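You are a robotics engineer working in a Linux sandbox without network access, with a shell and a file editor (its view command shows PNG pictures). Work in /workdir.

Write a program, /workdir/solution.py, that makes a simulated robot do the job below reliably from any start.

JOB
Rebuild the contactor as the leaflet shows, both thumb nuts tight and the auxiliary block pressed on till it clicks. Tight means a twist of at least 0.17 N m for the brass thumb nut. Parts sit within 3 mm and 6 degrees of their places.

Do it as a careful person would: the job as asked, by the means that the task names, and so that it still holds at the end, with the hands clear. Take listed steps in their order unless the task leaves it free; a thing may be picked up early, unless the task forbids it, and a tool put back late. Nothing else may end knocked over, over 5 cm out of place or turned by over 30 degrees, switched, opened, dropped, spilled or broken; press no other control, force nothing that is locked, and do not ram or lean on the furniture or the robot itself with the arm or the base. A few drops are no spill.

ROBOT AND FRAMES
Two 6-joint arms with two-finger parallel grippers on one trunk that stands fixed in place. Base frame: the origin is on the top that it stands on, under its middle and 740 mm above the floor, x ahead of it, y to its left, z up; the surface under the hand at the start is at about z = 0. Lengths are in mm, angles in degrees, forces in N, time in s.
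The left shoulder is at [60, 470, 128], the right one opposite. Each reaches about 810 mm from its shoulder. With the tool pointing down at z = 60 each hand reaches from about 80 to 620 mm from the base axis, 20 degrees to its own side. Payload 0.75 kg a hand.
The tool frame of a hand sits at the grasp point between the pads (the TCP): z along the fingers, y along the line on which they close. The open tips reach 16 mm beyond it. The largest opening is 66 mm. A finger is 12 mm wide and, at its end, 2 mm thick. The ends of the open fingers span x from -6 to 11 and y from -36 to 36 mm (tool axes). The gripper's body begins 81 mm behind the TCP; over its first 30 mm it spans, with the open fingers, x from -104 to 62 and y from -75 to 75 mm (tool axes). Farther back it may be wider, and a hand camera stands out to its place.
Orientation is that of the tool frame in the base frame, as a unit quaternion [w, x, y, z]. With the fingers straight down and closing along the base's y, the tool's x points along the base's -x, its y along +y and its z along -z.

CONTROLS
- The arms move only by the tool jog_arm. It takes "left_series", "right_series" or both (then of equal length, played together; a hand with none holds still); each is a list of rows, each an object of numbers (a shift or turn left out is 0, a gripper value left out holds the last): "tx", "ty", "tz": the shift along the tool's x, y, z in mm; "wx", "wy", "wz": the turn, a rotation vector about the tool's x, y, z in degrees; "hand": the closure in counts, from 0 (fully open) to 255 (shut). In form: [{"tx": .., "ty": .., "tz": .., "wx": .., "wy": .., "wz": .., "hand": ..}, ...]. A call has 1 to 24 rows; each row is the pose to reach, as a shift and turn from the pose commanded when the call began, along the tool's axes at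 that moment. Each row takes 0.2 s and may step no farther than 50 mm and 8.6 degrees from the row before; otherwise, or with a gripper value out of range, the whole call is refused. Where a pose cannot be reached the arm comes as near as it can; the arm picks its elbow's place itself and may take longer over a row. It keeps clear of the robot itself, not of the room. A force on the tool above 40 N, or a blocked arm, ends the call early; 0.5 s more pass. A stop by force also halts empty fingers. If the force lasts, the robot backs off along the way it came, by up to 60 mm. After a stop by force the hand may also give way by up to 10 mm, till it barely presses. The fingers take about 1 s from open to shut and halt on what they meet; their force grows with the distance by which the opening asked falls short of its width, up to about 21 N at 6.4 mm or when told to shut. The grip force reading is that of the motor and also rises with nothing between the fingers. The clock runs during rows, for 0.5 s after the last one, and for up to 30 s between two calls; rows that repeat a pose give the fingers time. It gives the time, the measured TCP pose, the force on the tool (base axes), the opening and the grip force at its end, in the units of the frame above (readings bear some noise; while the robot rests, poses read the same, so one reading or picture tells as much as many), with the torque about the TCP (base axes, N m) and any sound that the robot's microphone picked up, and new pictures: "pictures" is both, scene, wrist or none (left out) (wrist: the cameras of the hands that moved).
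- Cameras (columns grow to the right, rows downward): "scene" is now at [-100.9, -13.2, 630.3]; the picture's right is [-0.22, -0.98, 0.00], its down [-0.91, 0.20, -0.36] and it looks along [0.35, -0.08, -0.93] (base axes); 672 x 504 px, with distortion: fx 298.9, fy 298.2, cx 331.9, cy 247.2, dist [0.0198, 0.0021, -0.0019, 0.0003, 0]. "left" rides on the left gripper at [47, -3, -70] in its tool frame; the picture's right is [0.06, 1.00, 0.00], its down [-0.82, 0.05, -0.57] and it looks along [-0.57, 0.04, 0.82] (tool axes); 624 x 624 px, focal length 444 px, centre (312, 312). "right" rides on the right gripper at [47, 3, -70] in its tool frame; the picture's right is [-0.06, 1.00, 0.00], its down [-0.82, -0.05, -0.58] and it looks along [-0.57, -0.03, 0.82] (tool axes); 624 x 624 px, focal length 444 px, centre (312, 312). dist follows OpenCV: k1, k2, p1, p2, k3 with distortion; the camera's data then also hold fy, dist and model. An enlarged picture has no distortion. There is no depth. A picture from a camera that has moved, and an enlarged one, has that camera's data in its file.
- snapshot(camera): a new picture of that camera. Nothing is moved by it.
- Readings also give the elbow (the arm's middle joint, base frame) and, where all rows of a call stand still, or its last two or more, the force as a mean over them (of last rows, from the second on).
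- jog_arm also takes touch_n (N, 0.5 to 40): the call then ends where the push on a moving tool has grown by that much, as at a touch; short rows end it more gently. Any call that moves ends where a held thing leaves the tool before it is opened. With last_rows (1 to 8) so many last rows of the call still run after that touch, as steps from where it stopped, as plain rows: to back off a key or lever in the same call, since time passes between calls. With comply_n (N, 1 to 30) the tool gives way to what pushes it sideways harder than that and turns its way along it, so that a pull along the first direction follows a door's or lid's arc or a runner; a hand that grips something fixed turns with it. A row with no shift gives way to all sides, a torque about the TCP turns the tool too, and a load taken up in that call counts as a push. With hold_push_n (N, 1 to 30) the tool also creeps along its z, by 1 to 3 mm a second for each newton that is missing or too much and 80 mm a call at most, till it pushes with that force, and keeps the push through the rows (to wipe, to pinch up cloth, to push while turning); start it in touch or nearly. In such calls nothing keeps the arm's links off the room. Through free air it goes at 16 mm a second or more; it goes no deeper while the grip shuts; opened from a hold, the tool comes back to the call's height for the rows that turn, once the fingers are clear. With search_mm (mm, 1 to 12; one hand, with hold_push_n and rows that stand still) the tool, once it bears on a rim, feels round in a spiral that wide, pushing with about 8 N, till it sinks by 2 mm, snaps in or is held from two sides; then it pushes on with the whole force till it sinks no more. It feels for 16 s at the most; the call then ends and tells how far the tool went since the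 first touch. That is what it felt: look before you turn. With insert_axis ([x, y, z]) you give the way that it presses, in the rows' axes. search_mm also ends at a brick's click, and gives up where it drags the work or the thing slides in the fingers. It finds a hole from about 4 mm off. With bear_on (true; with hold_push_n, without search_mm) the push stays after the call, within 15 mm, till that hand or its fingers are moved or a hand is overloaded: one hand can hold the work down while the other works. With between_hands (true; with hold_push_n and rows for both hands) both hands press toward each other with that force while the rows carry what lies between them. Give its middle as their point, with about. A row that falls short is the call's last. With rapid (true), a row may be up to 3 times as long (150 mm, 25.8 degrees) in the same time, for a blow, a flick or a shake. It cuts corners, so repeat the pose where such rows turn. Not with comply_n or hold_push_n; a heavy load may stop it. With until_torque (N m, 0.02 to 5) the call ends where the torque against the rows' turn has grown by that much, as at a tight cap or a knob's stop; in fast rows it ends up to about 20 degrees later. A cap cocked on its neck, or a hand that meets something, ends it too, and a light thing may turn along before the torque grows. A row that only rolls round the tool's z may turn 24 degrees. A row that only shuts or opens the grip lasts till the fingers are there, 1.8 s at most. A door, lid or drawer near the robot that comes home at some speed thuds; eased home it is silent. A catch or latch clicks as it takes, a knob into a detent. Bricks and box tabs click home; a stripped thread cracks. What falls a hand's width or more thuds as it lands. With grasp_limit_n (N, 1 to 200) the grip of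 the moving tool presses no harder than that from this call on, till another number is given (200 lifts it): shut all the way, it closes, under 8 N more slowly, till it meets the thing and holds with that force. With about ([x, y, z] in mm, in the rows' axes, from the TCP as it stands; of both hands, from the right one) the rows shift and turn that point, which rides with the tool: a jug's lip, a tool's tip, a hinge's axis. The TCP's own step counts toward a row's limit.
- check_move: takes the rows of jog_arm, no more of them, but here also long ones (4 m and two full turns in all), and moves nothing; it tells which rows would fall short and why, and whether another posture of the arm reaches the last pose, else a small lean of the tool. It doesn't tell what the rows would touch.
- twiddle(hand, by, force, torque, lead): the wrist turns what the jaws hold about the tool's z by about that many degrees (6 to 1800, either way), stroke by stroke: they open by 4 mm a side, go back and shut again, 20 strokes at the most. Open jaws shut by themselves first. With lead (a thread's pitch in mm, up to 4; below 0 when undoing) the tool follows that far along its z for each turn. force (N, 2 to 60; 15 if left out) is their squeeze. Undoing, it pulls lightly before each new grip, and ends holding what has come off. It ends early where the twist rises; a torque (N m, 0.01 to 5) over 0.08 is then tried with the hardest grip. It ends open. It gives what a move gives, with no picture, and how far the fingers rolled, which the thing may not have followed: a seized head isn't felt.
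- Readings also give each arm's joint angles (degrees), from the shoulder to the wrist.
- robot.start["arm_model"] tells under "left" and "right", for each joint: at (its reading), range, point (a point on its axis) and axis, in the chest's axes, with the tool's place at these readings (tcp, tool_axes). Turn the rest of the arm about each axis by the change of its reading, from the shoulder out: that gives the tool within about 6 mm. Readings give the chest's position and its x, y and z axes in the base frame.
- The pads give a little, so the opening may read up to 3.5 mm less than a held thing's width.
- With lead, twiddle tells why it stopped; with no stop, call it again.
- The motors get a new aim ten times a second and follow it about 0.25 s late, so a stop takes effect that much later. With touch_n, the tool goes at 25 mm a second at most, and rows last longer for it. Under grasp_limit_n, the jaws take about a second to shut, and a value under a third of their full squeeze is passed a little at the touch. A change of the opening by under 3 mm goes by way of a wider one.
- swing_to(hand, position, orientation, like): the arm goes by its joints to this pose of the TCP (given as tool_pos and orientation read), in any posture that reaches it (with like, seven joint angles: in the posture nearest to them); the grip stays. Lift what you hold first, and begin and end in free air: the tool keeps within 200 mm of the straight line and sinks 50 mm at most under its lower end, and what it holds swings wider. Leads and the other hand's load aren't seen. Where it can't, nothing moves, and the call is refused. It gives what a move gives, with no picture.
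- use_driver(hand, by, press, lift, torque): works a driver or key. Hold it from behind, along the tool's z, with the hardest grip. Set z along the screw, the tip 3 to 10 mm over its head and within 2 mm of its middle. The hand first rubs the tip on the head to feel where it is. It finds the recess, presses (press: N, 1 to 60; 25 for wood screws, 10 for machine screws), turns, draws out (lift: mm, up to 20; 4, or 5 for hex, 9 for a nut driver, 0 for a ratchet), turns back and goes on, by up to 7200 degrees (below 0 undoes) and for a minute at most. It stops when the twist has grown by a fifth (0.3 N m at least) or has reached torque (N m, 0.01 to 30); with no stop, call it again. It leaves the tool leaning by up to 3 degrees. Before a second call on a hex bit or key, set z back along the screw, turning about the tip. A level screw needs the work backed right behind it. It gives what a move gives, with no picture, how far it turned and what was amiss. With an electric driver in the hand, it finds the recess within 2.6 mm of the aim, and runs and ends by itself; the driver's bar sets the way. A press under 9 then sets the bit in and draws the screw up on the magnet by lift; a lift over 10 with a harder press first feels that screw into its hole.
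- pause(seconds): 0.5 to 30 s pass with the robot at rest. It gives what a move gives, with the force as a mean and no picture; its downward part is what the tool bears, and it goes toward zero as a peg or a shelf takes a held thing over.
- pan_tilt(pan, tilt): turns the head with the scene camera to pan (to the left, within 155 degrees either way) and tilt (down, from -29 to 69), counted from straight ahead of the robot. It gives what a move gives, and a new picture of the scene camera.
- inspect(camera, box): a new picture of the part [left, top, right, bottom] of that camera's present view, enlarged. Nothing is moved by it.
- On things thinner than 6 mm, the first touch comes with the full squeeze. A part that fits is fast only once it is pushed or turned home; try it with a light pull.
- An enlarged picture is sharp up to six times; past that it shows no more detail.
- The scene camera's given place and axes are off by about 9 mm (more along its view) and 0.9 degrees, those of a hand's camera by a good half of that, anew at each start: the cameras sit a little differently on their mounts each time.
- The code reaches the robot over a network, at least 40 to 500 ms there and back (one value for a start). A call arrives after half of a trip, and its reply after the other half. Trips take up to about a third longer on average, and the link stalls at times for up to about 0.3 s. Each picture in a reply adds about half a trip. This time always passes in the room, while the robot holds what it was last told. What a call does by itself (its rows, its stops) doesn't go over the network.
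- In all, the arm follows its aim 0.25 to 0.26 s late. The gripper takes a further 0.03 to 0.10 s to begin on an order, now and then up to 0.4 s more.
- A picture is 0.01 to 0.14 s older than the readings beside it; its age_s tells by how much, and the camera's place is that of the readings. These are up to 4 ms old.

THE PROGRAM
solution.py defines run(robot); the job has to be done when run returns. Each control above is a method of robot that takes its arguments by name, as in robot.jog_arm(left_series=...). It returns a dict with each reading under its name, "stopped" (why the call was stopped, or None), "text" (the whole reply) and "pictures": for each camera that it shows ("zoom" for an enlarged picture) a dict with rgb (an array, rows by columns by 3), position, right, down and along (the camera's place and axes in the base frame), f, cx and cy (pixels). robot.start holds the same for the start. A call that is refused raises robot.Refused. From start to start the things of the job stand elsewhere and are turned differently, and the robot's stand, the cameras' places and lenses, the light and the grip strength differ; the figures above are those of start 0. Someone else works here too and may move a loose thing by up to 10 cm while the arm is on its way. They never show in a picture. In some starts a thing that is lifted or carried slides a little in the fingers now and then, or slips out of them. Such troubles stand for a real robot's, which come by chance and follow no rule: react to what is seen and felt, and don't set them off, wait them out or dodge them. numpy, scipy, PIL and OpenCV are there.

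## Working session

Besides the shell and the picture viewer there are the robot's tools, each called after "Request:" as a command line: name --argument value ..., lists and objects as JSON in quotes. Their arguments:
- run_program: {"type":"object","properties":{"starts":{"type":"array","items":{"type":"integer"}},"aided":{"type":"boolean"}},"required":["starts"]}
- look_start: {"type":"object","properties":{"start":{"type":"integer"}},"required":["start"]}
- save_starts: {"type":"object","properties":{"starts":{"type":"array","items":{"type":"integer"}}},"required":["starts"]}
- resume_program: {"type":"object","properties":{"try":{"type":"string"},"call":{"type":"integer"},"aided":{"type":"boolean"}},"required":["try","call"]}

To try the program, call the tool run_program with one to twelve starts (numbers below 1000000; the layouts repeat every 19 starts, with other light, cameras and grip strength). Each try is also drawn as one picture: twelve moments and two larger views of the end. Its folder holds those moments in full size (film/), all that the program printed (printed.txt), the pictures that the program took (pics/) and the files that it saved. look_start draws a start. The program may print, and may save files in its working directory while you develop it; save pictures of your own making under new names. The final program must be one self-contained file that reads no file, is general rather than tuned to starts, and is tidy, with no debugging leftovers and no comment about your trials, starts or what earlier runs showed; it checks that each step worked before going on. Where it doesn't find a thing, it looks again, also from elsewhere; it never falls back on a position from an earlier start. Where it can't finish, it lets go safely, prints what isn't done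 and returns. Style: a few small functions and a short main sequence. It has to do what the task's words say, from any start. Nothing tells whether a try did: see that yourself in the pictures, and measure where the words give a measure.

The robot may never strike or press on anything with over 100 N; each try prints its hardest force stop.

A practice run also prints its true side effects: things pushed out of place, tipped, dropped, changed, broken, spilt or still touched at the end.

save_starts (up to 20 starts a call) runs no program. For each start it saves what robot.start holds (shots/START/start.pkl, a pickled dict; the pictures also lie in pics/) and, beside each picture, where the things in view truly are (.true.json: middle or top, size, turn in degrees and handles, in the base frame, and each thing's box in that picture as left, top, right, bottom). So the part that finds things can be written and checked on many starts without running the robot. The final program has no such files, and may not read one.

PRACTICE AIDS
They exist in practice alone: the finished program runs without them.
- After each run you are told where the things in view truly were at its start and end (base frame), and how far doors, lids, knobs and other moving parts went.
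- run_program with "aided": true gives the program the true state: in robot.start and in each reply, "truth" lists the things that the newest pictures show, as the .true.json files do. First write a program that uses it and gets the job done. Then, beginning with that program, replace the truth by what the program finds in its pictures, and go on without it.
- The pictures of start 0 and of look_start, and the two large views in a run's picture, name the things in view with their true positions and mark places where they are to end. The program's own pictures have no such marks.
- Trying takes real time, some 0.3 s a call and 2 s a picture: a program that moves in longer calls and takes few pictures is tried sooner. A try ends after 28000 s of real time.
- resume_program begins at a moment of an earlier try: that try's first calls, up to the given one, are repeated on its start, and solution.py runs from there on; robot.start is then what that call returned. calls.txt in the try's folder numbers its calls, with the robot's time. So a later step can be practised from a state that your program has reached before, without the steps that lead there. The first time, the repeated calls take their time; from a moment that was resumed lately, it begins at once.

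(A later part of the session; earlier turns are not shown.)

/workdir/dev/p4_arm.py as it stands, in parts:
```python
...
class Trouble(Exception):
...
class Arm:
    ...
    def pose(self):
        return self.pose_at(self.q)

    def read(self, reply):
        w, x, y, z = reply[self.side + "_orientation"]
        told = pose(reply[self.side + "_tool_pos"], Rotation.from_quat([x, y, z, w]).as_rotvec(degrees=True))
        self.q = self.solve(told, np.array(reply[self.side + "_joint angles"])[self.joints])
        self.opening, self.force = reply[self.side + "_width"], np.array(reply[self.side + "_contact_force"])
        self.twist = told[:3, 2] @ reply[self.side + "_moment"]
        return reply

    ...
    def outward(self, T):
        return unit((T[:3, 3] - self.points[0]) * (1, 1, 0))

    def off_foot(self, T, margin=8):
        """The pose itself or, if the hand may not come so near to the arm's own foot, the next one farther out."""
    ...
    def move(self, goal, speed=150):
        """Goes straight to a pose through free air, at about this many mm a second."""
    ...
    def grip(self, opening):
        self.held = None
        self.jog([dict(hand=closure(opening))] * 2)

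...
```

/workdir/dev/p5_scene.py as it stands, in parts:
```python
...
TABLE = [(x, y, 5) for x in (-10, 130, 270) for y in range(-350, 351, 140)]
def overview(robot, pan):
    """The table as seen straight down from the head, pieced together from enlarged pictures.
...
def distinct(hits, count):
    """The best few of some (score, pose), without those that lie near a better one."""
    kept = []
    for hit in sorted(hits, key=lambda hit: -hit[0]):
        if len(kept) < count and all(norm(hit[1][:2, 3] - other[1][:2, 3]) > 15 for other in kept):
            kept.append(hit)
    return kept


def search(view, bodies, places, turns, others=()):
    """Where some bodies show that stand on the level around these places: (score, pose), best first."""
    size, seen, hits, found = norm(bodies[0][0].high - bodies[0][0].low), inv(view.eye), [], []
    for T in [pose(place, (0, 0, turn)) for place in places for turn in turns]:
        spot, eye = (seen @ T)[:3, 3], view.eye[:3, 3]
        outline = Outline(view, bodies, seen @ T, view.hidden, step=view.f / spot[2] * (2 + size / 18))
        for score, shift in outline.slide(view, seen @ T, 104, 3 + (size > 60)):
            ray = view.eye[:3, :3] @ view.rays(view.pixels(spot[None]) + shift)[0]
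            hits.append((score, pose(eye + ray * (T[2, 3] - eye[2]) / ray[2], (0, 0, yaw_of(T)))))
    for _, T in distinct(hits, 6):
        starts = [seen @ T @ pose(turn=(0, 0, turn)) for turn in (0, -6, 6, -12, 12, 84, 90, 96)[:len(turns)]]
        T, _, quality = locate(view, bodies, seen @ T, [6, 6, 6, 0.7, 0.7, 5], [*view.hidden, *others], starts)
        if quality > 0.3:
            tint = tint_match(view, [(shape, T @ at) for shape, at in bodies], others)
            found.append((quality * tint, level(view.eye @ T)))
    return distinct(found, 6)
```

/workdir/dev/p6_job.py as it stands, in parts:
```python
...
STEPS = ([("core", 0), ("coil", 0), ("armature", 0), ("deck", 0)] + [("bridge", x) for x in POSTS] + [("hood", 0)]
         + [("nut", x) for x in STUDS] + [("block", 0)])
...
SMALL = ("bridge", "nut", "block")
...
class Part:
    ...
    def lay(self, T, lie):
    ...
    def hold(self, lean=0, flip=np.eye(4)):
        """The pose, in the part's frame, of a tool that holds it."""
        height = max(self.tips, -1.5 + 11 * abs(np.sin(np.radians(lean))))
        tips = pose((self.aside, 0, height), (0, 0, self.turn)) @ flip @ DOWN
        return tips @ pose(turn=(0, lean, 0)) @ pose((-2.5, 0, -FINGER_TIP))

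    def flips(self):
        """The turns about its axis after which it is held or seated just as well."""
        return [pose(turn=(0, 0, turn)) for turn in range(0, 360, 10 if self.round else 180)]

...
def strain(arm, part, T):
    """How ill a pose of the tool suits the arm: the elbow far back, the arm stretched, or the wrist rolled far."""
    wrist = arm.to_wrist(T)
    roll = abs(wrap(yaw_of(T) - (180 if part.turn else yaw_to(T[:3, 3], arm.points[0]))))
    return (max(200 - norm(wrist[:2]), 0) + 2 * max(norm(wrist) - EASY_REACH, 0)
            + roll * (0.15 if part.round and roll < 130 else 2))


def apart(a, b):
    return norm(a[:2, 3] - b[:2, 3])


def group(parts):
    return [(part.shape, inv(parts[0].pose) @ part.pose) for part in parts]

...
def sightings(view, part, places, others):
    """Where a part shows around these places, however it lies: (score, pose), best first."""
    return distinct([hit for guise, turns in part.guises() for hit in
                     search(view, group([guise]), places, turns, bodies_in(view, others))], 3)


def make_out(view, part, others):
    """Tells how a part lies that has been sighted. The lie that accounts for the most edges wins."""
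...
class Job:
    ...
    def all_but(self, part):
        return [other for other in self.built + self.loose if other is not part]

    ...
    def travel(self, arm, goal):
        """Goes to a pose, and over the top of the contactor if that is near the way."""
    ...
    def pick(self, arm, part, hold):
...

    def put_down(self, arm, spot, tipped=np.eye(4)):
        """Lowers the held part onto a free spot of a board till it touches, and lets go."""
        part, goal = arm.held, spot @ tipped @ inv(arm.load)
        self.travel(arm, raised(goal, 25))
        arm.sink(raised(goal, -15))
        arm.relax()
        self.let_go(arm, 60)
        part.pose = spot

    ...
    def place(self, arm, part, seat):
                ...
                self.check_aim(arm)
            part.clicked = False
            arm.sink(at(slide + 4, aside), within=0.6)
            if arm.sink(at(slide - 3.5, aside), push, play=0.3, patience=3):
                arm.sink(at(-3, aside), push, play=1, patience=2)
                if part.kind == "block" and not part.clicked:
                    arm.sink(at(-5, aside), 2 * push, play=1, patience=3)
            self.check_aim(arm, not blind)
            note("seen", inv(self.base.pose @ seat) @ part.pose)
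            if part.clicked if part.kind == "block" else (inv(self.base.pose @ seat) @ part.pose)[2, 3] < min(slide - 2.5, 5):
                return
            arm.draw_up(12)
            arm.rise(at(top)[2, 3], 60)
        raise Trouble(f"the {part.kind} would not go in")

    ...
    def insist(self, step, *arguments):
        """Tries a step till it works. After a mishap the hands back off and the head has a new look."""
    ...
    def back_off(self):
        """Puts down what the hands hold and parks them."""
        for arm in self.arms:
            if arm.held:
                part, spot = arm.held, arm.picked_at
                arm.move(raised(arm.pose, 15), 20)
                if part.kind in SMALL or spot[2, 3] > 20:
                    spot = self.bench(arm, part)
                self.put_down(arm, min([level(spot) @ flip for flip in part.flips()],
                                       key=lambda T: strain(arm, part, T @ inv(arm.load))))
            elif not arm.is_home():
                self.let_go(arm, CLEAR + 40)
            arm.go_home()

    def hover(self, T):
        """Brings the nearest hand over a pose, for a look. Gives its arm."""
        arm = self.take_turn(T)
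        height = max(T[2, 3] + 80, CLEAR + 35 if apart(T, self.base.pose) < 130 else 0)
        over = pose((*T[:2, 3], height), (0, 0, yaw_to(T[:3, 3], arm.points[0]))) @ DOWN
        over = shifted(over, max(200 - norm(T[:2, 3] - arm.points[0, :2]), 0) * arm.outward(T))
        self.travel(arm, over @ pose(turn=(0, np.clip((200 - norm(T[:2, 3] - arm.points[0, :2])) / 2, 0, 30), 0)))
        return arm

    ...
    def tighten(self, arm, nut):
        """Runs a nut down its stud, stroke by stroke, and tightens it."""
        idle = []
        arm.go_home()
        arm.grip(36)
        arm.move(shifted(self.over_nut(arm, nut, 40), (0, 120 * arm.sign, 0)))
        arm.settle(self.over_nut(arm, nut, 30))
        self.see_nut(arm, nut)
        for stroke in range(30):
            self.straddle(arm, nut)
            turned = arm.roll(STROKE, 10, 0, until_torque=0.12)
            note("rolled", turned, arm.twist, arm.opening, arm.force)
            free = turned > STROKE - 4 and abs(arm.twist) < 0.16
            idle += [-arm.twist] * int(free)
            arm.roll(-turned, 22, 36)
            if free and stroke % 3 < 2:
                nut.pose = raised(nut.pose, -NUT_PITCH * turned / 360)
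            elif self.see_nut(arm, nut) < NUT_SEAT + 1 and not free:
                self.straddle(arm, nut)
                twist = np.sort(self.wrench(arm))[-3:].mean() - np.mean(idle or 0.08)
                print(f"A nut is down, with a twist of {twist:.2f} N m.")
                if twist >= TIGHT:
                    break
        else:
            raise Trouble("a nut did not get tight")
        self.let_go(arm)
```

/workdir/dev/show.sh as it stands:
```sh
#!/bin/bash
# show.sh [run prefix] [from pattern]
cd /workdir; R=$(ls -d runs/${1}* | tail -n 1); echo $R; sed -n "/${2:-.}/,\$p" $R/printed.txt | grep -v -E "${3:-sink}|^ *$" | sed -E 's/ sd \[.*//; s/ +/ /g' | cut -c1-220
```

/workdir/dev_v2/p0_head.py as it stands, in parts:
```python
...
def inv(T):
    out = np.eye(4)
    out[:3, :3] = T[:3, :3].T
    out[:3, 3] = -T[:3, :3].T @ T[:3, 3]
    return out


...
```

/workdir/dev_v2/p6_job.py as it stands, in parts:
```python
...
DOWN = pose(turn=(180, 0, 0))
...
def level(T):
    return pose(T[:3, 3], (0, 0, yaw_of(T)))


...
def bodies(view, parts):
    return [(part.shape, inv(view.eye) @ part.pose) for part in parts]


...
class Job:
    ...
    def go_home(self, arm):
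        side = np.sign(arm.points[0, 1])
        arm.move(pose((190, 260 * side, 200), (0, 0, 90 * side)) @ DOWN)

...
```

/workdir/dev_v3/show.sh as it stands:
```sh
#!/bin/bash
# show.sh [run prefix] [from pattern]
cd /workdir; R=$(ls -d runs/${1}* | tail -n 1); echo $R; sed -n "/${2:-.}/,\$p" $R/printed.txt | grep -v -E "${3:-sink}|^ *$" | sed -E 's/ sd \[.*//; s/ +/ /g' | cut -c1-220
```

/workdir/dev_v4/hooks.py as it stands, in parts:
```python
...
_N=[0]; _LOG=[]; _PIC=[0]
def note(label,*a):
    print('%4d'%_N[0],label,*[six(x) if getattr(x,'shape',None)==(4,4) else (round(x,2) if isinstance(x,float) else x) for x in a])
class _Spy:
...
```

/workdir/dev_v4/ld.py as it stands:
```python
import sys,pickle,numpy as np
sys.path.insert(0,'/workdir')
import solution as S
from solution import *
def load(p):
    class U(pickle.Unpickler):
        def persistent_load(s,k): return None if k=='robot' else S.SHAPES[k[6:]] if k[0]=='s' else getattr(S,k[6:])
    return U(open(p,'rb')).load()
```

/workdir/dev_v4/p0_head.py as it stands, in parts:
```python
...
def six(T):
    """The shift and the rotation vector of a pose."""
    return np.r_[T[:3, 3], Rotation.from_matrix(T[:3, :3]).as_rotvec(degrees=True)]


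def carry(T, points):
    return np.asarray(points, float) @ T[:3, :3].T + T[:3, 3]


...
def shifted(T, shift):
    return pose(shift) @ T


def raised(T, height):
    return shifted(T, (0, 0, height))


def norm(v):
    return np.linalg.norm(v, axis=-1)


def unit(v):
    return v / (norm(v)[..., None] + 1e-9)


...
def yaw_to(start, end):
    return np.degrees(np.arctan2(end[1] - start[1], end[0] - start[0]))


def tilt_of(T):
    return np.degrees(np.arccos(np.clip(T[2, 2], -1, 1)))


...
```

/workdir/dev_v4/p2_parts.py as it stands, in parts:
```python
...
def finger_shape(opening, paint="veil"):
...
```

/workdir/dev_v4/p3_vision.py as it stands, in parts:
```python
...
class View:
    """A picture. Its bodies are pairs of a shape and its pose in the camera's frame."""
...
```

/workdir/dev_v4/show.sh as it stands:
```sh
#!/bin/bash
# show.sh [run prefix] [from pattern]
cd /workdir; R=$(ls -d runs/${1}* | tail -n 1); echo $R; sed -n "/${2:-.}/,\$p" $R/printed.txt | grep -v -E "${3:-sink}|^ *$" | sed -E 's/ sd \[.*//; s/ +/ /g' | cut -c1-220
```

```bash
cd /workdir; python3 - <<'E'
def sub(path,a,b,count=1):
    s=open(path).read(); assert a in s,(path,a); open(path,'w').write(s.replace(a,b,count))
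P='/workdir/dev/p6_job.py'
sub(P,'''    def put_down(self, arm, spot, tipped=np.eye(4)):
        """Lowers the held part onto a free spot of a board till it touches, and lets go."""
        part, goal = arm.held, spot @ tipped @ inv(arm.load)
        self.travel''','''    def put_down(self, arm, spot, tipped=np.eye(4)):
        """Lowers the held part onto a free spot of a board till it touches, and lets go."""
        part = arm.held
        ways = part.flips() if part.lie[1] != -90 and tilt_of(tipped) < 45 else [tipped]
        goal = min([spot @ way @ inv(arm.load) for way in ways], key=lambda T: strain(arm, part, T))
        goal = raised(goal, spot[2, 3] - carry(goal @ arm.load, part.shape.corners)[:, 2].min())
        self.travel''')
sub(P,'''                if part.kind in SMALL or spot[2, 3] > 20:
                    spot = self.bench(arm, part)
                self.put_down(arm, min([level(spot) @ flip for flip in part.flips()],
                                       key=lambda T: strain(arm, part, T @ inv(arm.load))))
''','''                self.put_down(arm, self.bench(arm, part) if part.kind in SMALL or spot[2, 3] > 20 else level(spot))
''')
sub(P,'''        over = pose((*T[:2, 3], height), (0, 0, yaw_to(T[:3, 3], arm.points[0]))) @ DOWN
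        over = shifted(over, max(200 - norm(T[:2, 3] - arm.points[0, :2]), 0) * arm.outward(T))
        self.travel(arm, over @ pose(turn=(0, np.clip((200 - norm(T[:2, 3] - arm.points[0, :2])) / 2, 0, 30), 0)))
''','''        lean = np.clip((200 - norm(T[:2, 3] - arm.points[0, :2])) / 3.5, 0, 25)
        over = pose((*T[:2, 3], height), (0, 0, yaw_to(T[:3, 3], arm.points[0]))) @ DOWN @ pose(turn=(0, lean, 0))
        self.travel(arm, arm.off_foot(over))
''')
sub(P,'''        idle = []
        arm.go_home()
''','''        idle = []
''')
sub(P,'''            note("seen", inv(self.base.pose @ seat) @ part.pose)
            if part.clicked if part.kind == "block" else (inv(self.base.pose @ seat) @ part.pose)[2, 3] < min(slide - 2.5, 5):
                return
''','''            note("seen", inv(self.base.pose @ seat) @ part.pose)
            down = (inv(self.base.pose @ seat) @ part.pose)[2, 3] < min(slide - 2.5, 5)
            if part.clicked if part.kind == "block" else down:
                return
''')
E
cat > dev/p7_run.py <<'E'


def run(robot):
    job, to_do = Job(robot), list(STEPS)
    try:
        job.survey()
        for arm in job.arms:
            job.insist(job.get_bearings, arm)
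        for kind, along in STEPS:
            note("=====", kind, along, "%.0f" % _time.process_time())
            job.insist(job.fit, next(part for part in job.loose if part.kind == kind), along)
            to_do.pop(0)
        print("The contactor is rebuilt.")
    except Trouble as trouble:
        print(f"Given up, as {trouble}. Not fitted: {', '.join(kind for kind, _ in to_do)}.")
    try:
        job.back_off()
    except Trouble as trouble:
        print(f"The hands are not parked, as {trouble}.")
E
cat >> dev/hooks.py <<'E'
def _keep(job,view,part,T):
    r=job.robot.snapshot(camera='scene'); tr=[t for t in r.get('truth',[]) if part.kind in t['name']]
    note('EXAMINE',part.kind,T,[(t['centre'],t['yaw'],t['tilt']) for t in tr])
    _pk.dump(dict(rgb=view.rgb,f=view.f,centre=view.centre,eye=view.eye,doubt=view.doubt,hidden=[(s.solids,a) for s,a in view.hidden],kind=part.kind,T=T,truth=tr,others=[(p.kind,p.pose,p.lie) for p in job.all_but(part)],over=(job.overview.rgb,job.overview.eye)),open('ex_%04d.pkl'%_N[0],'wb'))
E
cat > dev/main_dev.py <<'E'
_run=run
def _before(robot): pass
def run(robot):
    robot=_Spy(robot)
    try:
        _run(robot)
    finally:
        _pk.dump(_LOG,open('log.pkl','wb'))
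        print(' '*2500)
E
cat > dev/main_exp.py <<'E'
_survey=Job.survey; _place=Job.place; _tighten=Job.tighten
DROPS={}
def survey(job):
    _survey(job)
    by=job.base.pose[1,3]
    if abs(by-60)<5:
        STEPS[:]=STEPS[:3]; DROPS.update(core=[((0,-50,0),15)],coil=[((0,-55,0),25)],armature=[((45,0,0),25)])
    elif abs(by+48)<4:
        STEPS[:]=[('deck',0),('hood',0),('nut',46),('block',0)]; DROPS.update(nut=['over',((0,0,0),40)],block=[((0,-55,0),15),((50,0,0),15)]); Job.tighten=lambda *a:None
    elif abs(by+40)<4:
        STEPS[:]=[('deck',0),('hood',0),('nut',46),('nut',-46),('block',0)]; DROPS.update(deck=[((0,0,0),60)],hood=[((15,0,0),60)])
def place(job,arm,part,seat):
    if DROPS.get(part.kind):
        d=DROPS[part.kind].pop(0); note('DROP',part.kind,d)
        if d=='over':
            bench=job.bench(arm,part); job.put_down(arm,bench)
            for lie in ((0,90),(0,180)):
                job.pick(arm,part,part.hold(33)); job.put_down(arm,level(arm.picked_at),part.hold(-47)@arm.load); part.lay(part.pose,lie); part.round=False
        else:
            if part.kind in SMALL: arm.move(raised(job.bench(arm,part),50)@pose(turn=(0,0,-90*arm.sign))@part.hold(0))
            arm.move(raised(arm.pose,d[1])@pose(turn=d[0])); arm.grip(66)
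        raise Trouble('dev drop')
    return _place(job,arm,part,seat)
Job.survey=survey; Job.place=place
E
cat dev/main_dev.py >> dev/main_exp.py; ./build.sh dev/main_exp.py; cat > /tmp/t.py <<'E'
import sys,time; sys.path.insert(0,'/workdir/dev')
from ld import *
S._SAVE=False; S.note=lambda *a: print(*a) if a[0]=='lies' else None
def mk(rgb,f,centre,eye):
    v=View(dict(rgb=rgb,f=f,cx=centre[0]+.5,cy=centre[1]+.5,position=eye[:3,3],right=eye[:3,0],down=eye[:3,1],along=eye[:3,2])); v.eye=eye; return v
for k in range(3):
    d=pickle.load(open('/workdir/runs/027_start3/lie_bridge%d.pkl'%k,'rb'))
    others=[Part(kk,T) for kk,T in d['others'] if apart(T,d['bench'])>30]
    for w in d['views']:
        v=mk(w['rgb'],w['f'],w['centre'],w['eye']); v.doubt=w['doubt']; v.hidden=[(finger_shape(w['opening']-1),inv(w['mount']))]
        part=Part('bridge',d['bench']); t=time.time()
        h=sightings(v,part,[d['bench'][:3,3]],others); print(k,[(round(s,2),six(T)) for s,T in h],'%.1fs'%(time.time()-t))
        part.pose=h[0][1]; print(make_out(v,part,others),part.lie,six(part.pose))
    if k:
        o=pickle.load(open('/workdir/runs/027_start3/over_bridge%d.pkl'%k,'rb')); v=mk(o['rgb'],900,(679.5,659.5),o['eye']); t=time.time()
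        print('head',[(round(s,2),six(T)) for s,T in sightings(v,Part('bridge',d['bench']),TABLE,others)],'%.1fs'%(time.time()-t))
E
python3 /tmp/t.py
```

```text
0 [(0.9, array([ 115.52,  223.14,   10.06,   -0.  ,   -0.  , -166.86]))] 3.9s
lies [(60, 0.9, (0, 0), 1), (22, 0.73, (0, -90), 6), (8, 0.53, (0, -90), 6), (-16, 0.2, (0, -90), 2)]
True (0, 0) [ 115.52  223.21   10.05   -0.     -0.   -166.69]
0 [(0.87, array([ 115.47,  221.88,    9.49,   -0.  ,   -0.  , -166.71]))] 6.7s
lies [(46, 0.88, (0, 0), 1), (20, 0.71, (0, -90), 7), (8, 0.59, (0, -90), 4), (-16, 0.22, (0, -90), 4)]
True (0, 0) [ 115.44  221.88    9.47   -0.     -0.   -166.64]
1 [(0.68, array([ 114.48,  220.73,    9.18,   -0.  ,   -0.  , -165.45]))] 6.9s
lies [(27, 0.7, (0, -90), 4), (23, 0.73, (0, -90), 4), (-12, 0.37, (0, 0), 7), (-19, 0.17, (0, -90), 2)]
True (0, -90) [114.87 220.99   9.3    0.     0.    14.82]
1 [(0.78, array([ 115.49,  216.45,    1.91,   -0.  ,   -0.  , -166.08])), (np.float32(0.08), array([101.37, 168.48,  10.52,   0.  ,   0.  ,  89.06]))] 3.1s
lies [(28, 0.82, (0, -90), 6), (22, 0.82, (0, -90), 7), (-18, 0.19, (0, -90), 6), (-18, 0.3, (0, 0), 4)]
True (0, -90) [115.28 217.14   2.94   0.     0.    13.57]
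head [(0.76, array([113.33, 220.49,   1.69,   0.  ,   0.  ,  14.7 ])), (0.39, array([  83.14, -119.25,    7.25,   -0.  ,   -0.  ,  -93.6 ])), (np.float32(0.33), array([139.7 , 117.53,   4.2 ,   0.  ,   0.  , -75.34]))] 38.4s
2 [(0.89, array([ 110.49,  218.13,    9.98,   -0.  ,   -0.  , -166.08]))] 8.4s
lies [(61, 0.89, (0, 0), 1), (28, 0.77, (0, -90), 12), (16, 0.68, (0, -90), 13), (-24, 0.16, (0, -90), 3)]
True (0, 0) [ 110.45  218.26   10.02   -0.     -0.   -165.79]
2 [(0.86, array([109.91, 217.24,   9.8 ,   0.  ,   0.  ,  13.87]))] 3.9s
lies [(46, 0.87, (0, 0), 1), (11, 0.62, (0, -90), 1), (5, 0.54, (0, -90), 2), (-16, 0.24, (0, -90), 7)]
True (0, 0) [109.87 217.29   9.9    0.     0.    13.84]
head [(0.86, array([109.36, 217.5 ,   2.96,   0.  ,   0.  ,  14.05])), (0.74, array([ 115.25,  317.58,    4.24,   -0.  ,   -0.  , -104.39])), (0.39, array([  82.89, -119.28,    7.08,   -0.  ,   -0.  ,  -94.05]))] 41.0s
```

```bash
cd /workdir; python3 - <<'E'
def sub(path,a,b,count=1):
    s=open(path).read(); assert a in s,(path,a); open(path,'w').write(s.replace(a,b,count))
P='/workdir/dev/p5_scene.py'
sub(P,'''    for _, T in distinct(hits, 6):
''','''    twins = [view.eye @ T for shape, T in others if shape.solids is bodies[0][0].solids]
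    for _, T in distinct([hit for hit in hits if all(apart(hit[1], twin) > 15 for twin in twins)], 6):
''')
sub(P,'''all(norm(hit[1][:2, 3] - other[1][:2, 3]) > 15 for other in kept)''','''all(apart(hit[1], other[1]) > 15 for other in kept)''')
sub('/workdir/dev/p6_job.py','''def apart(a, b):
    return norm(a[:2, 3] - b[:2, 3])


''','')
sub('/workdir/dev/p0_head.py','''def unit(v):''','''def apart(a, b):
    """The level distance between two poses."""
    return norm(a[:2, 3] - b[:2, 3])


def unit(v):''')
E
./build.sh dev/main_exp.py; python3 -m pyflakes solution.py 2>/dev/null | head
```

```text
(no output)
```

Request:
run_program --starts '[3,0,18,4]' --aided true

```text
start 3: the program ran to its end; ended at 1151 s after 459 calls; force stops 1, the hardest at 56 N; side effects: ct core is still touched; picture: runs/031_start3/film.png
truly, at the start (base frame, mm): contactor base middle [158.0, 60.0, 57.0], turned -75.0 degrees; iron core middle [40.0, 226.0, 28.0], turned -84.0 degrees; yellow coil middle [112.0, 219.0, 21.0], turned -98.0 degrees; red armature middle [188.0, 231.0, 31.0], turned -94.0 degrees; brown contact deck middle [70.0, -180.0, 16.0], turned -90.0 degrees; grey arc hood middle [160.0, -185.0, 25.0], turned -97.0 degrees; copper contact bridge middle [41.0, 322.0, 15.0], turned -85.0 degrees; copper contact bridge middle [113.0, 322.0, 15.0], turned -102.0 degrees; copper contact bridge middle [185.0, 321.0, 15.0], turned -81.0 degrees; brass thumb nut middle [63.0, -282.0, 18.0], turned -93.0 degrees; brass thumb nut middle [125.0, -285.0, 18.0], turned -93.0 degrees; white auxiliary block middle [205.0, -281.0, 27.0], turned -85.0 degrees; magnet board middle [113.0, 274.0, 5.0], turned -90.0 degrees; housing board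 middle [136.0, -216.0, 9.0], turned -93.0 degrees; contactor leaflet middle [461.0, 98.0, 133.0], turned -95.0 degrees
truly, at the end (base frame, mm): contactor base middle [158.0, 60.0, 57.0], turned -75.0 degrees; iron core middle [186.0, 269.0, 171.0], turned -179.0 degrees; yellow coil middle [113.0, 218.0, 21.0], turned -98.0 degrees; red armature middle [189.0, 231.0, 31.0], turned -94.0 degrees; brown contact deck middle [71.0, -180.0, 16.0], turned -90.0 degrees; grey arc hood middle [160.0, -185.0, 25.0], turned -97.0 degrees; copper contact bridge middle [41.0, 322.0, 15.0], turned -85.0 degrees; copper contact bridge middle [113.0, 321.0, 15.0], turned -102.0 degrees; copper contact bridge middle [185.0, 321.0, 15.0], turned -81.0 degrees; brass thumb nut middle [63.0, -282.0, 18.0], turned -93.0 degrees; brass thumb nut middle [125.0, -285.0, 18.0], turned -93.0 degrees; white auxiliary block middle [205.0, -281.0, 27.0], turned -85.0 degrees; magnet board middle [113.0, 273.0, 5.0], turned -90.0 degrees; housing board middle [136.0, -216.0, 9.0], turned -93.0 degrees; contactor leaflet middle [472.0, 99.0, 133.0], turned -92.0 degrees

start 0: the program ran to its end; ended at 1114 s after 631 calls; force stops 0; side effects: none; picture: runs/031_start0/film.png
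truly, at the start (base frame, mm): contactor base middle [181.0, -48.0, 57.0], turned -88.0 degrees; iron core middle [18.0, 160.0, 28.0], turned -98.0 degrees; yellow coil middle [86.0, 135.0, 21.0], turned -112.0 degrees; red armature middle [163.0, 130.0, 31.0], turned -108.0 degrees; brown contact deck middle [12.0, -236.0, 16.0], turned -89.0 degrees; grey arc hood middle [102.0, -239.0, 25.0], turned -96.0 degrees; copper contact bridge middle [41.0, 253.0, 15.0], turned -99.0 degrees; copper contact bridge middle [111.0, 235.0, 15.0], turned -116.0 degrees; copper contact bridge middle [181.0, 218.0, 15.0], turned -95.0 degrees; brass thumb nut middle [7.0, -338.0, 18.0], turned -92.0 degrees; brass thumb nut middle [69.0, -340.0, 18.0], turned -92.0 degrees; white auxiliary block middle [149.0, -334.0, 27.0], turned -84.0 degrees; contactor leaflet middle [395.0, -181.0, 133.0], turned -87.0 degrees; magnet board middle [99.0, 189.0, 5.0], turned -104.0 degrees; housing board middle [79.0, -270.0, 9.0], turned -92.0 degrees
truly, at the end (base frame, mm): contactor base middle [181.0, -49.0, 57.0], turned -88.0 degrees; iron core middle [18.0, 160.0, 28.0], turned -98.0 degrees; yellow coil middle [86.0, 135.0, 21.0], turned -112.0 degrees; red armature middle [163.0, 130.0, 31.0], turned -108.0 degrees; brown contact deck middle [182.0, -49.0, 76.0], turned -88.0 degrees; grey arc hood middle [182.0, -50.0, 95.0], turned -88.0 degrees; copper contact bridge middle [41.0, 253.0, 15.0], turned -99.0 degrees; copper contact bridge middle [111.0, 235.0, 15.0], turned -116.0 degrees; copper contact bridge middle [181.0, 218.0, 15.0], turned -95.0 degrees; brass thumb nut middle [6.0, -337.0, 18.0], turned -91.0 degrees; brass thumb nut middle [180.0, -3.0, 114.0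], turned -135.0 degrees; white auxiliary block middle [182.0, -50.0, 118.0], turned 92.0 degrees; housing board middle [78.0, -269.0, 9.0], turned -91.0 degrees; magnet board middle [99.0, 189.0, 5.0], turned -104.0 degrees; contactor leaflet middle [395.0, -181.0, 133.0], turned -87.0 degrees

start 18: the program ran to its end; ended at 1022 s after 589 calls; force stops 0; side effects: none; picture: runs/031_start18/film.png
truly, at the start (base frame, mm): contactor base middle [164.0, -40.0, 57.0], turned -96.0 degrees; iron core middle [52.0, 137.0, 28.0], turned -72.0 degrees; yellow coil middle [124.0, 145.0, 21.0], turned -86.0 degrees; red armature middle [195.0, 173.0, 31.0], turned -82.0 degrees; brown contact deck middle [26.0, -247.0, 16.0], turned -94.0 degrees; grey arc hood middle [115.0, -258.0, 25.0], turned -101.0 degrees; copper contact bridge middle [32.0, 230.0, 15.0], turned -73.0 degrees; copper contact bridge middle [102.0, 245.0, 15.0], turned -90.0 degrees; copper contact bridge middle [173.0, 260.0, 15.0], turned -69.0 degrees; brass thumb nut middle [11.0, -348.0, 18.0], turned -97.0 degrees; brass thumb nut middle [73.0, -355.0, 18.0], turned -97.0 degrees; white auxiliary block middle [153.0, -357.0, 27.0], turned -89.0 degrees; contactor leaflet middle [413.0, -122.0, 133.0], turned -78.0 degrees; magnet board middle [112.0, 198.0, 5.0], turned -78.0 degrees; housing board middle [90.0, -287.0, 9.0], turned -97.0 degrees
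truly, at the end (base frame, mm): contactor base middle [163.0, -31.0, 57.0], turned -102.0 degrees; iron core middle [52.0, 137.0, 28.0], turned -72.0 degrees; yellow coil middle [124.0, 145.0, 21.0], turned -86.0 degrees; red armature middle [195.0, 173.0, 31.0], turned -82.0 degrees; brown contact deck middle [163.0, -31.0, 76.0], turned -102.0 degrees; grey arc hood middle [163.0, -31.0, 94.0], turned -102.0 degrees; copper contact bridge middle [32.0, 230.0, 15.0], turned -73.0 degrees; copper contact bridge middle [102.0, 245.0, 15.0], turned -90.0 degrees; copper contact bridge middle [173.0, 260.0, 15.0], turned -69.0 degrees; brass thumb nut middle [154.0, -75.0, 109.0], turned -151.0 degrees; brass thumb nut middle [173.0, 14.0, 109.0], turned 171.0 degrees; white auxiliary block middle [163.0, -31.0, 118.0], turned -102.0 degrees; magnet board middle [112.0, 198.0, 5.0], turned -78.0 degrees; housing board middle [90.0, -286.0, 9.0], turned -97.0 degrees; contactor leaflet middle [413.0, -122.0, 133.0], turned -78.0 degrees

start 4: the program ran to its end; ended at 1737 s after 1184 calls; force stops 0; side effects: ct deck is still touched; picture: runs/031_start4/film.png
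truly, at the start (base frame, mm): contactor base middle [126.0, -4.0, 57.0], turned 90.0 degrees; iron core middle [199.0, -203.0, 28.0], turned 91.0 degrees; yellow coil middle [128.0, -190.0, 21.0], turned 77.0 degrees; red armature middle [51.0, -196.0, 31.0], turned 81.0 degrees; brown contact deck middle [187.0, 195.0, 16.0], turned 84.0 degrees; grey arc hood middle [98.0, 210.0, 25.0], turned 77.0 degrees; copper contact bridge middle [191.0, -299.0, 15.0], turned 90.0 degrees; copper contact bridge middle [119.0, -293.0, 15.0], turned 73.0 degrees; copper contact bridge middle [47.0, -286.0, 15.0], turned 94.0 degrees; brass thumb nut middle [205.0, 295.0, 18.0], turned 81.0 degrees; brass thumb nut middle [144.0, 305.0, 18.0], turned 81.0 degrees; white auxiliary block middle [64.0, 311.0, 27.0], turned 89.0 degrees; magnet board middle [123.0, -245.0, 5.0], turned 85.0 degrees; housing board middle [125.0, 238.0, 9.0], turned 81.0 degrees
truly, at the end (base frame, mm): contactor base middle [126.0, 1.0, 57.0], turned 90.0 degrees; iron core middle [126.0, 1.0, 31.0], turned 90.0 degrees; yellow coil middle [127.0, 1.0, 36.0], turned 89.0 degrees; red armature middle [126.0, -1.0, 80.0], turned 90.0 degrees; brown contact deck middle [128.0, 2.0, 133.0], turned 90.0 degrees; grey arc hood middle [98.0, 210.0, 25.0], turned 77.0 degrees; copper contact bridge middle [191.0, -299.0, 15.0], turned 90.0 degrees; copper contact bridge middle [119.0, -293.0, 15.0], turned 73.0 degrees; copper contact bridge middle [47.0, -286.0, 15.0], turned 94.0 degrees; brass thumb nut middle [205.0, 295.0, 18.0], turned 81.0 degrees; brass thumb nut middle [144.0, 305.0, 18.0], turned 81.0 degrees; white auxiliary block middle [64.0, 310.0, 27.0], turned 89.0 degrees; magnet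 board middle [123.0, -245.0, 5.0], turned 85.0 degrees; housing board middle [125.0, 238.0, 9.0], turned 81.0 degrees; contactor leaflet middle [-176.0, 51.0, 133.0], turned 91.0 degrees
```

```bash
cd /workdir; for s in 3 0 18; do dev/show.sh 031_start$s "=====" "sink|fit |chi|rolled| nut \[|load|lean" | sed -E 's/np.float(32|64)//g; s/array//g' | cut -c1-190 | head -64; done
```

```text
runs/031_start3
 26 ===== core 0 101
 41 grip [ 1.19 -0.35 0.55 0.02 0.02 0.02] [ 0.1 -0.8 1.9] 0.0
 45 DROP core ((0, -50, 0), 15)
Mishap: dev drop.
 48 mishap TRUE core 37 230 foot 10 tilt 90 yaw -84
 61 search base 0.86 [-0.1 0.05 -3.58 0. 0. -0.03]
 61 from the head [(0.76, ([ 39.37, 229.5 , 3.02, 5.77])), (0.41, ([ 42.33, 204.62, 1.63, 5.9 ])), (0.13, ([ 40.33, -144.9 , 10.36, 176.84]))]
 64 EXAMINE core [ 39.37 229.5 3.02 0. 0. 5.77] [([37.0, 230.0, 19.0], -84.0, 90)]
 64 sighted 0.84 [ 40.65 229.42 9.01 0. 0. 5.74]
 64 lies [(88, 0.84, (90, -90), 1), (13, 0.51, (90, -90), 1), (-31, 0.33, (0, 0), 5), (-37, 0.29, (90, -90), 16)]
 82 grip [ 0.66 -0.13 -0.92 -0.26 -0.12 -0.02] [-0.9 0.4 2.4] 0.0
 99 EXAMINE core [ 41.43 230.6 9.57 0. 0. 5.94] [([41.0, 231.0, 28.0], -83.0, 0)]
 99 sighted 0.81 [ 45.03 230.63 9.99 0. 0. 96.55]
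 99 lies [(83, 0.81, (0, 0), 0), (-37, 0.27, (90, -90), 4), (-48, 0.26, (90, -90), 2), (-62, 0.18, (90, -90), 11)]
 114 grip [ 0.59 0.3 -0.79 0.02 0.02 0.05] [-0.3 -0.2 2.4] 0.0
Mishap: the core left the fingers.
 118 mishap TRUE core 42 235 foot 10 tilt 0 yaw -81
 131 search base 0.86 [-0.12 -0.03 -3.92 0. 0. -0.04]
 131 from the head [(0.87, ([ 43.84, 233.43, 3.93, 98.19])), (0.13, ([ 52.4 , -184.83, 10.86, 0.1 ])), (0.12, ([ 40.38, -144.85, 10.19, 176.81]))]
 134 EXAMINE core [ 43.84 233.43 3.93 0. 0. 98.19] [([42.0, 235.0, 28.0], -81.0, 0)]
 134 sighted 0.51 [ 45.59 234.47 0.48 0. 0. 98.24]
 134 lies [(3, 0.47, (0, 0), 3), (-30, 0.33, (90, -90), 5), (-45, 0.24, (90, -90), 3), (-66, 0.18, (90, -90), 13)]
 147 grip [ 0.13 -0.38 5.84 -0.17 -0.06 0.12] [ 0.7 -1.9 -2.2] 0.0
Mishap: the fingers did not get down beside the core.
 148 mishap TRUE core 42 235 foot 10 tilt 0 yaw -81
 161 search base 0.86 [-0.13 -0.02 -3.9 0. 0. -0.04]
 161 from the head [(0.38, ([149.71, 125.19, 2.39, 14.25])), (0.12, ([ 40.4 , -144.88, 10.11, 176.83])), (0.1, ([200.91, 199.27, 4.11, -0.13]))]
 164 EXAMINE core [149.71 125.19 2.39 0. 0. 14.25] [([148.0, 134.0, 144.0], -164.0, 1)]
 164 sighted 0.0 [ 126.3 97.53 10.34 -0. -0. -164.22]
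 165 TEXT every row is in reach
 170 EXAMINE core [ 60. 300. 5. 0. 0. 0.] [([56.0, 310.0, 67.0], -179.0, 8)]
 173 EXAMINE core [ 60. 150. 5. 0. 0. 0.] [([57.0, 158.0, 67.0], -179.0, 1)]
 173 sighted 0.4 [ 38.2 134.2 0.37 0. 0. 89.83]
 173 lies [(-12, 0.38, (90, -90), 2), (-21, 0.34, (90, -90), 2), (-22, 0.33, (90, -90), 2), (-36, 0.27, (90, -90), 4)]
 174 TEXT every row is in reach
 177 EXAMINE core [160. 300. 5. 0. 0. 0.] [([151.0, 307.0, 69.0], -149.0, 1)]
 177 sighted 0.96 [276.72 303.9 5.42 0. 0. 11.02]
 180 EXAMINE core [276.72 303.9 5.42 0. 0. 11.02] [([266.0, 311.0, 64.0], -127.0, 0)]
 180 sighted 0.32 [300.71 304.52 6.19 0. 0. 142.98]
 180 lies [(-18, 0.33, (90, -90), 6), (-23, 0.33, (90, -90), 6), (-27, 0.27, (90, -90), 7), (-36, 0.21, (0, 0), 7)]
 184 EXAMINE core [160. 150. 5. 0. 0. 0.] [([158.0, 159.0, 143.0], -162.0, 1)]
 184 sighted 0.17414811 [191.01 189. 5.4 -0. -0. -90.78]
 189 EXAMINE core [260. 300. 5. 0. 0. 0.] [([252.0, 305.0, 65.0], -129.0, 0)]
 189 sighted 0.44 [251.84 204.49 4.02 0. 0. 114. ]
 192 EXAMINE core [251.84 204.49 4.02 0. 0. 114. ] [([244.0, 213.0, 66.0], -143.0, 1)]
 192 sighted 0.38 [254.42 186.78 5.78 0. 0. 126.71]
 192 lies [(-12, 0.38, (90, -90), 8), (-27, 0.31, (90, -90), 10), (-28, 0.31, (90, -90), 10), (-29, 0.33, (0, 0), 4)]
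 195 EXAMINE core [260. 150. 5. 0. 0. 0.] [([253.0, 161.0, 68.0], -147.0, 1)]
 195 sighted 0.81 [361. 149.46 9.4 0. 0. 103.06]
 198 EXAMINE core [361. 149.46 9.4 0. 0. 103.06] [([356.0, 159.0, 69.0], -136.0, 0)]
 198 sighted 0.37 [354.4 83.86 9.05 0. 0. 2.64]
 198 lies [(-3, 0.37, (0, 0), 0), (-6, 0.36, (90, -90), 0), (-7, 0.35, (90, -90), 3), (-12, 0.26, (0, 0), 3)]
 203 EXAMINE core [160. 0. 5. 0. 0. 0.] [([184.0, 268.0, 186.0], -179.0, 3)]
 203 sighted 0.42 [ 131.96 0.97 4.98 -0. -0. -165.55]
 203 lies [(-1, 0.44, (90, -90), 2), (-12, 0.35, (90, -90), 6), (-23, 0.28, (90, -90), 10), (-24, 0.22, (90, -90), 6)]
 207 EXAMINE core [260. 0. 5. 0. 0. 0.] [([184.0, 268.0, 186.0], -179.0, 3)]
 207 sighted 0.51 [373.12 -36.3 19.17 0. 0. 174.72]
 212 EXAMINE core [373.12 -36.3 19.17 0. 0. 174.72] [([184.0, 269.0, 185.0], -179.0, 3)]
 212 sighted 0.49 [378.34 -35.83 17.69 0. 0. 175.81]
 212 lies [(-2, 0.44, (90, -90), 6), (-2, 0.44, (90, -90), 2), (-20, 0.36, (90, -90), 8), (-34, 0.29, (0, 0), 9)]
 215 EXAMINE core [ 60. -150. 5. 0. 0. 0.] [([183.0, 269.0, 185.0], -179.0, 3)]
 215 sighted 0.57 [155.21 -77.44 4.64 0. 0. 63.27]
 218 EXAMINE core [155.21 -77.44 4.64 0. 0. 63.27] [([183.0, 269.0, 186.0], -179.0, 3)]
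runs/031_start0
 26 ===== deck 0 102
 40 grip [ 0.51 -1.02 1.61 0.16 0.13 0.44] [-0.4 -1.2 -1.2] 0.0
 79 seen [ 0.66 -0.22 0.26 0.23 -0.16 -0.07]
 84 seated 0.71 [-0.16 0.31 -0.2 0.31 -0.04 0.12]
 84 ===== hood 0 108
 100 grip [-0.08 -0.64 0.47 0.06 0. -0.19] [0.9 0.2 0.9] 0.0
 128 seen [ 0.16 -0.29 2.01 -0.5 0.14 0.17]
 133 seated 0.75 [-0.19 0.36 0.21 -0.57 0.1 0.01]
 133 ===== nut 46 113
 134 TEXT right hand would fall short: row 3 (row 3: the arm would meet the robot's body; short by 8.0 mm and 0.0 degrees; no clear posture reaches the last pose from here; it does with the 
 135 TEXT right hand would fall short: row 3 (row 3: the arm would meet the robot's body; short by 7.0 mm and 0.0 degrees; no clear posture reaches the last pose from here; it does with the 
 136 TEXT every row is in reach
 141 TEXT right hand would fall short: row 1, 2, 3 (row 1: the arm would meet the robot's body; short by 8.0 mm and 2.0 degrees; no clear posture reaches the last pose from here)
 142 TEXT right hand would fall short: row 1, 2, 3 (row 1: the arm would meet the robot's body; short by 6.0 mm and 2.0 degrees; no clear posture reaches the last pose from here; it does wit
 143 TEXT right hand would fall short: row 2, 3 (row 2: the arm would meet the robot's body; short by 16.0 mm and 1.0 degrees; no clear posture reaches the last pose from here; it does with 
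 144 TEXT every row is in reach
 148 TEXT every row is in reach
 155 grip [-0.91 0.06 -0.6 0.17 -0.03 -0.13] [1.2 1.6 0. ] 0.0
 158 TEXT every row is in reach
 160 DROP nut over
 182 grip [0.14 0.12 0.49 0.19 0.08 0.17] [0.3 0.7 1.7] 0.0
 209 grip [-2.35 -0.14 3.92 0.12 -0.42 -0.25] [-0.6 -0.2 -0.9] 0.0
Mishap: dev drop.
 223 mishap TRUE nut 7 -338 foot 10 tilt 0 yaw -92 | nut 38 -231 foot 10 tilt 180 yaw -107
 236 search base 0.81 [-0.92 0.49 -1.68 0. 0. -0.07]
 236 from the head [(0.96, ([ 36.65, -231.4 , 7.9 , -0.53])), (0.44, ([ 45.08, 246.4 , 3.12, -95.29])), (0.39, ([ 337.12, -294.13, 5.12, -98.4 ]))]
 239 sighted 0.77 [ 41.04 -233.6 7.91 0. 0. -1.92]
 239 lies [(28, 0.97, (0, 180), 1), (16, 0.7, (0, 0), 1), (0, 0.44, (0, -90), 3), (0, 0.44, (0, -90), 5)]
 252 grip [ 0.65 0.33 0.14 0.09 0.1 -0.02] [-0.3 0.4 2. ] 0.0
 280 grip [-0.08 0.27 0.35 0.21 -0.03 -0.33] [ 1.4 -0.7 5.3] 0.0
 298 sighted 0.74 [ 53.1 -236.67 11.63 0. 0. -1.08]
 298 lies [(11, 0.78, (0, -90), 2), (11, 0.78, (0, -90), 2), (-5, 0.35, (0, -90), 3), (-5, 0.35, (0, -90), 3)]
 311 grip [ 0.22 -0.13 0.73 0.26 0.21 -0.47] [1. 1.1 0.7] 0.0
 331 sighted 0.93 [ 47.89 -234.25 8.69 0. 0. -0.15]
 331 lies [(29, 0.92, (0, 0), 1), (25, 0.92, (0, 180), 1), (-1, 0.42, (0, -90), 5), (-2, 0.38, (0, -90), 5)]
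 342 grip [-0.9 -0.87 0.57 0.22 -0.47 -0.2 ] [-0.8 -0.1 1.6] 0.0
 346 DROP nut ((0, 0, 0), 40)
 349 TEXT heard: thud
Mishap: dev drop.
 350 mishap TRUE nut 6 -337 foot 10 tilt 0 yaw -91 | nut 53 -233 foot 10 tilt 0 yaw -110
 362 search base 0.81 [-0.93 0.5 -1.66 0. 0. -0.07]
 362 from the head [(0.93, ([ 51.98, -234.12, 5.56, -1.31])), (0.43, ([ 103.7 , 231.09, 3.42, -130.51])), (0.42, ([ 45.08, 246.42, 3.11, -95.36]))]
 365 sighted 0.9 [ 55.64 -235.68 8.39 0. 0. 1.69]
 365 lies [(32, 0.91, (0, 0), 2), (27, 0.91, (0, 180), 2), (-3, 0.39, (0, -90), 5), (-3, 0.36, (0, -90), 4)]
 378 grip [ 0.51 -0.31 -0.31 -0.08 0.16 0.12] [ 0.6 -0.5 1.4] 0.0
 406 seen [-0.37 -1.07 2.98 -5.23 -0.12 0.25]
 410 seated 0.85 [-0.39 1.04 -0.48 -0.06 1.35 -0.06]
 410 ===== block 0 186
 411 TEXT every row is in reach
 416 TEXT every row is in reach
 420 TEXT every row is in reach
 429 grip [ 0.34 -0.28 -0. 0.09 -0.05 -0.02] [0.3 1. 1.9] 0.0
 432 TEXT every row is in reach
 434 DROP block ((0, -55, 0), 15)
Mishap: dev drop.
 438 mishap TRUE block 39 -265 foot 10 tilt 180 yaw 95
 450 search base 0.81 [-0.84 0.4 -1.65 0. 0. -0.04]
 450 from the head [(0.88, ([ 37. , -264.59, 9.29, 95.02])), (0.69, ([ 79.51, 129.02, 6.63, 67.42])), (0.53, ([168.14, 26.55, 7.36, 91.53]))]
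 453 EXAMINE block [ 37. -264.59 9.29 0. 0. 95.02] [([39.0, -265.0, 26.0], 95.0, 180)]
 453 sighted 0.84 [ 42.15 -268.23 10.79 0. 0. 94.64]
 453 lies [(55, 0.84, (0, 180), 1), (3, 0.47, (90, -90), 1), (-3, 0.43, (0, -90), 5), (-3, 0.43, (0, 180), 2)]
 471 grip [ 0.3 1.34 0.3 -0.11 0. -0.24] [0.1 0.7 1.7] 0.0
 499 grip [-0.53 -0.29 0.03 -0.04 -0.28 -0.18] [0.6 0.3 0.9] 0.0
runs/031_start18
 26 ===== deck 0 102
 41 grip [-0.01 0.53 1.31 0.09 0.04 0.11] [ 0.3 -2.5 1.2] 0.0
 45 DROP deck ((0, 0, 0), 60)
 47 TEXT heard: thud
Mishap: dev drop.
 48 mishap TRUE deck 29 -250 foot 10 tilt 0 yaw -94
 60 search base 0.9 [-0.15 0.02 0.24 0. 0. 0.01]
 60 from the head [(0.82, ([ 26.22, -249.12, 13.63, 85.29])), (0.3, ([204.3 , 170.83, 2.69, 102.27]))]
 63 EXAMINE deck [ 26.22 -249.12 13.63 0. 0. 85.29] [([29.0, -250.0, 16.0], -94.0, 0)]
 63 sighted 0.7 [ 31.12 -252.96 9.68 0. 0. 85.12]
 63 lies [(157, 0.7, (0, 0), 1), (-186, 0.16, (0, 0), 7)]
 81 grip [ 0.7 0.97 1.79 -0.35 0.59 0.91] [-1.7 2.1 3.9] 0.0
 119 seen [ 0.19 -0.44 0.75 0.3 -0.04 -0.01]
 124 seated 0.71 [-0.29 0.36 -0.08 0.19 0.06 0.04]
 124 ===== hood 0 140
 141 grip [-1.82 -0.94 -1.28 0.29 -0.37 -0.08] [-0.1 -0.7 0.2] 0.0
 145 DROP hood ((15, 0, 0), 60)
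Mishap: dev drop.
 148 mishap TRUE hood 115 -242 foot 10 tilt 0 yaw -95
 160 search base 0.82 [-0.22 0.14 0.43 0. 0. 0.03]
 160 from the head [(0.85, ([ 114.29, -244.85, 7.67, 84.44])), (0.33, ([ 66.28, 107.55, 9.22, 11.44])), (0.29, ([160.75, 127.1 , 7.38, 11.51]))]
 163 EXAMINE hood [ 114.29 -244.85 7.67 0. 0. 84.44] [([115.0, -242.0, 25.0], -95.0, 0)]
 163 sighted 0.87 [ 116.15 -244.03 9.57 0. 0. 84.3 ]
 163 lies [(96, 0.86, (0, 0), 0), (-107, 0.16, (0, 0), 4)]
 178 grip [-0.43 -0.54 0.16 0.03 -0.13 0.08] [-0.2 1.3 1.6] 0.0
 227 seen [ 0.39 0.29 1.77 0.38 -0.04 0.02]
 232 seated 0.74 [-0.13 -0.12 0.23 0.31 0.01 0.14]
 232 ===== nut 46 185
 233 TEXT right hand would fall short: row 2, 3 (row 2: the arm would meet the robot's body; short by 7.0 mm and 0.0 degrees; no clear posture reaches the last pose from here)
 234 TEXT right hand would fall short: row 2, 3 (row 2: the arm would meet the robot's body; short by 6.0 mm and 0.0 degrees; no clear posture reaches the last pose from here)
 235 TEXT right hand would fall short: row 2, 3 (row 2: the arm would meet the robot's body; short by 5.0 mm and 0.0 degrees; no clear posture reaches the last pose from here; it does with t
 236 TEXT every row is in reach
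 241 TEXT right hand would fall short: row 1, 2, 3 (row 1: the arm would meet the robot's body; short by 6.0 mm and 2.0 degrees; no clear posture reaches the last pose from here)
 242 TEXT right hand would fall short: row 1, 2, 3 (row 1: the arm would meet the robot's body; short by 4.0 mm and 1.0 degrees; no clear posture reaches the last pose from here)
 243 TEXT right hand would fall short: row 2, 3 (row 2: the arm would meet the robot's body; short by 14.0 mm and 0.0 degrees; no clear posture reaches the last pose from here)
 244 TEXT every row is in reach
 248 TEXT every row is in reach
 256 grip [-0.12 0.01 -0.08 -0.11 -0.02 0.22] [-0.6 0.6 1.1] 0.0
 259 TEXT right hand would fall short: row 1, 2, 3 (row 1: the arm would meet the robot's body; short by 30.0 mm and 1.0 degrees; no clear posture reaches the last pose from here)
 260 TEXT right hand would fall short: row 3 (row 3: the arm would meet the robot's body; short by 15.0 mm and 0.0 degrees; no clear posture reaches the last pose from here)
 261 TEXT right hand would fall short: row 3 (row 3: the arm would meet the robot's body; short by 7.0 mm and 0.0 degrees; no clear posture reaches the last pose from here; it does with the 
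 262 TEXT every row is in reach
 282 seen [-0.09 -0.12 -1.76 -1.4 0.25 0.36]
 286 seated 0.61 [ 0.06 -0.19 -1.73 0.19 0.08 -0.04]
 345 STOPPED jog_arm stopped in row 10 (left hand): the torque grew by the amount asked; the commanded pose is now the measured one
 357 wrench [0.18 0.15 0.18 0.18 0.18 0.19 0.2 0.17 0.23 0.26]
A nut is down, with a twist of 0.16 N m.
 359 STOPPED jog_arm stopped in row 3 (left hand): the torque grew by the amount asked; the commanded pose is now the measured one
 379 wrench [0.17 0.25 0.25 0.23 0.13 0.21 0.19 0.19 0.19 0.35]
A nut is down, with a twist of 0.21 N m.
 384 ===== nut -46 197
 387 TEXT right hand would fall short: row 2, 3 (row 2: the arm would meet the robot's body; short by 4.0 mm and 0.0 degrees; another posture of the arm reaches the last pose)
 388 TEXT every row is in reach
 391 TEXT every row is in reach
 395 TEXT every row is in reach
 402 grip [-1.21 -0.01 -1.56 0.02 -0.59 -0.08] [ 0.7 -1.2 2.1] 0.0
 405 TEXT right hand would fall short: row 2, 3 (row 2: the arm would meet the robot's body; short by 4.0 mm and 0.0 degrees; no clear posture reaches the last pose from here; it does with t
 406 TEXT every row is in reach
 430 seen [-0.33 0.5 -0.76 0.45 0.19 -0.44]
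 435 seated 0.85 [ 0.3 0.2 -0.79 0. 0.17 0.05]
 501 STOPPED jog_arm stopped in row 10 (right hand): the torque grew by the amount asked; the commanded pose is now the measured one
 513 wrench [0.08 0.15 0.19 0.25 0.18 0.16 0.17 0.25 0.24 0.23]
A nut is down, with a twist of 0.18 N m.
```

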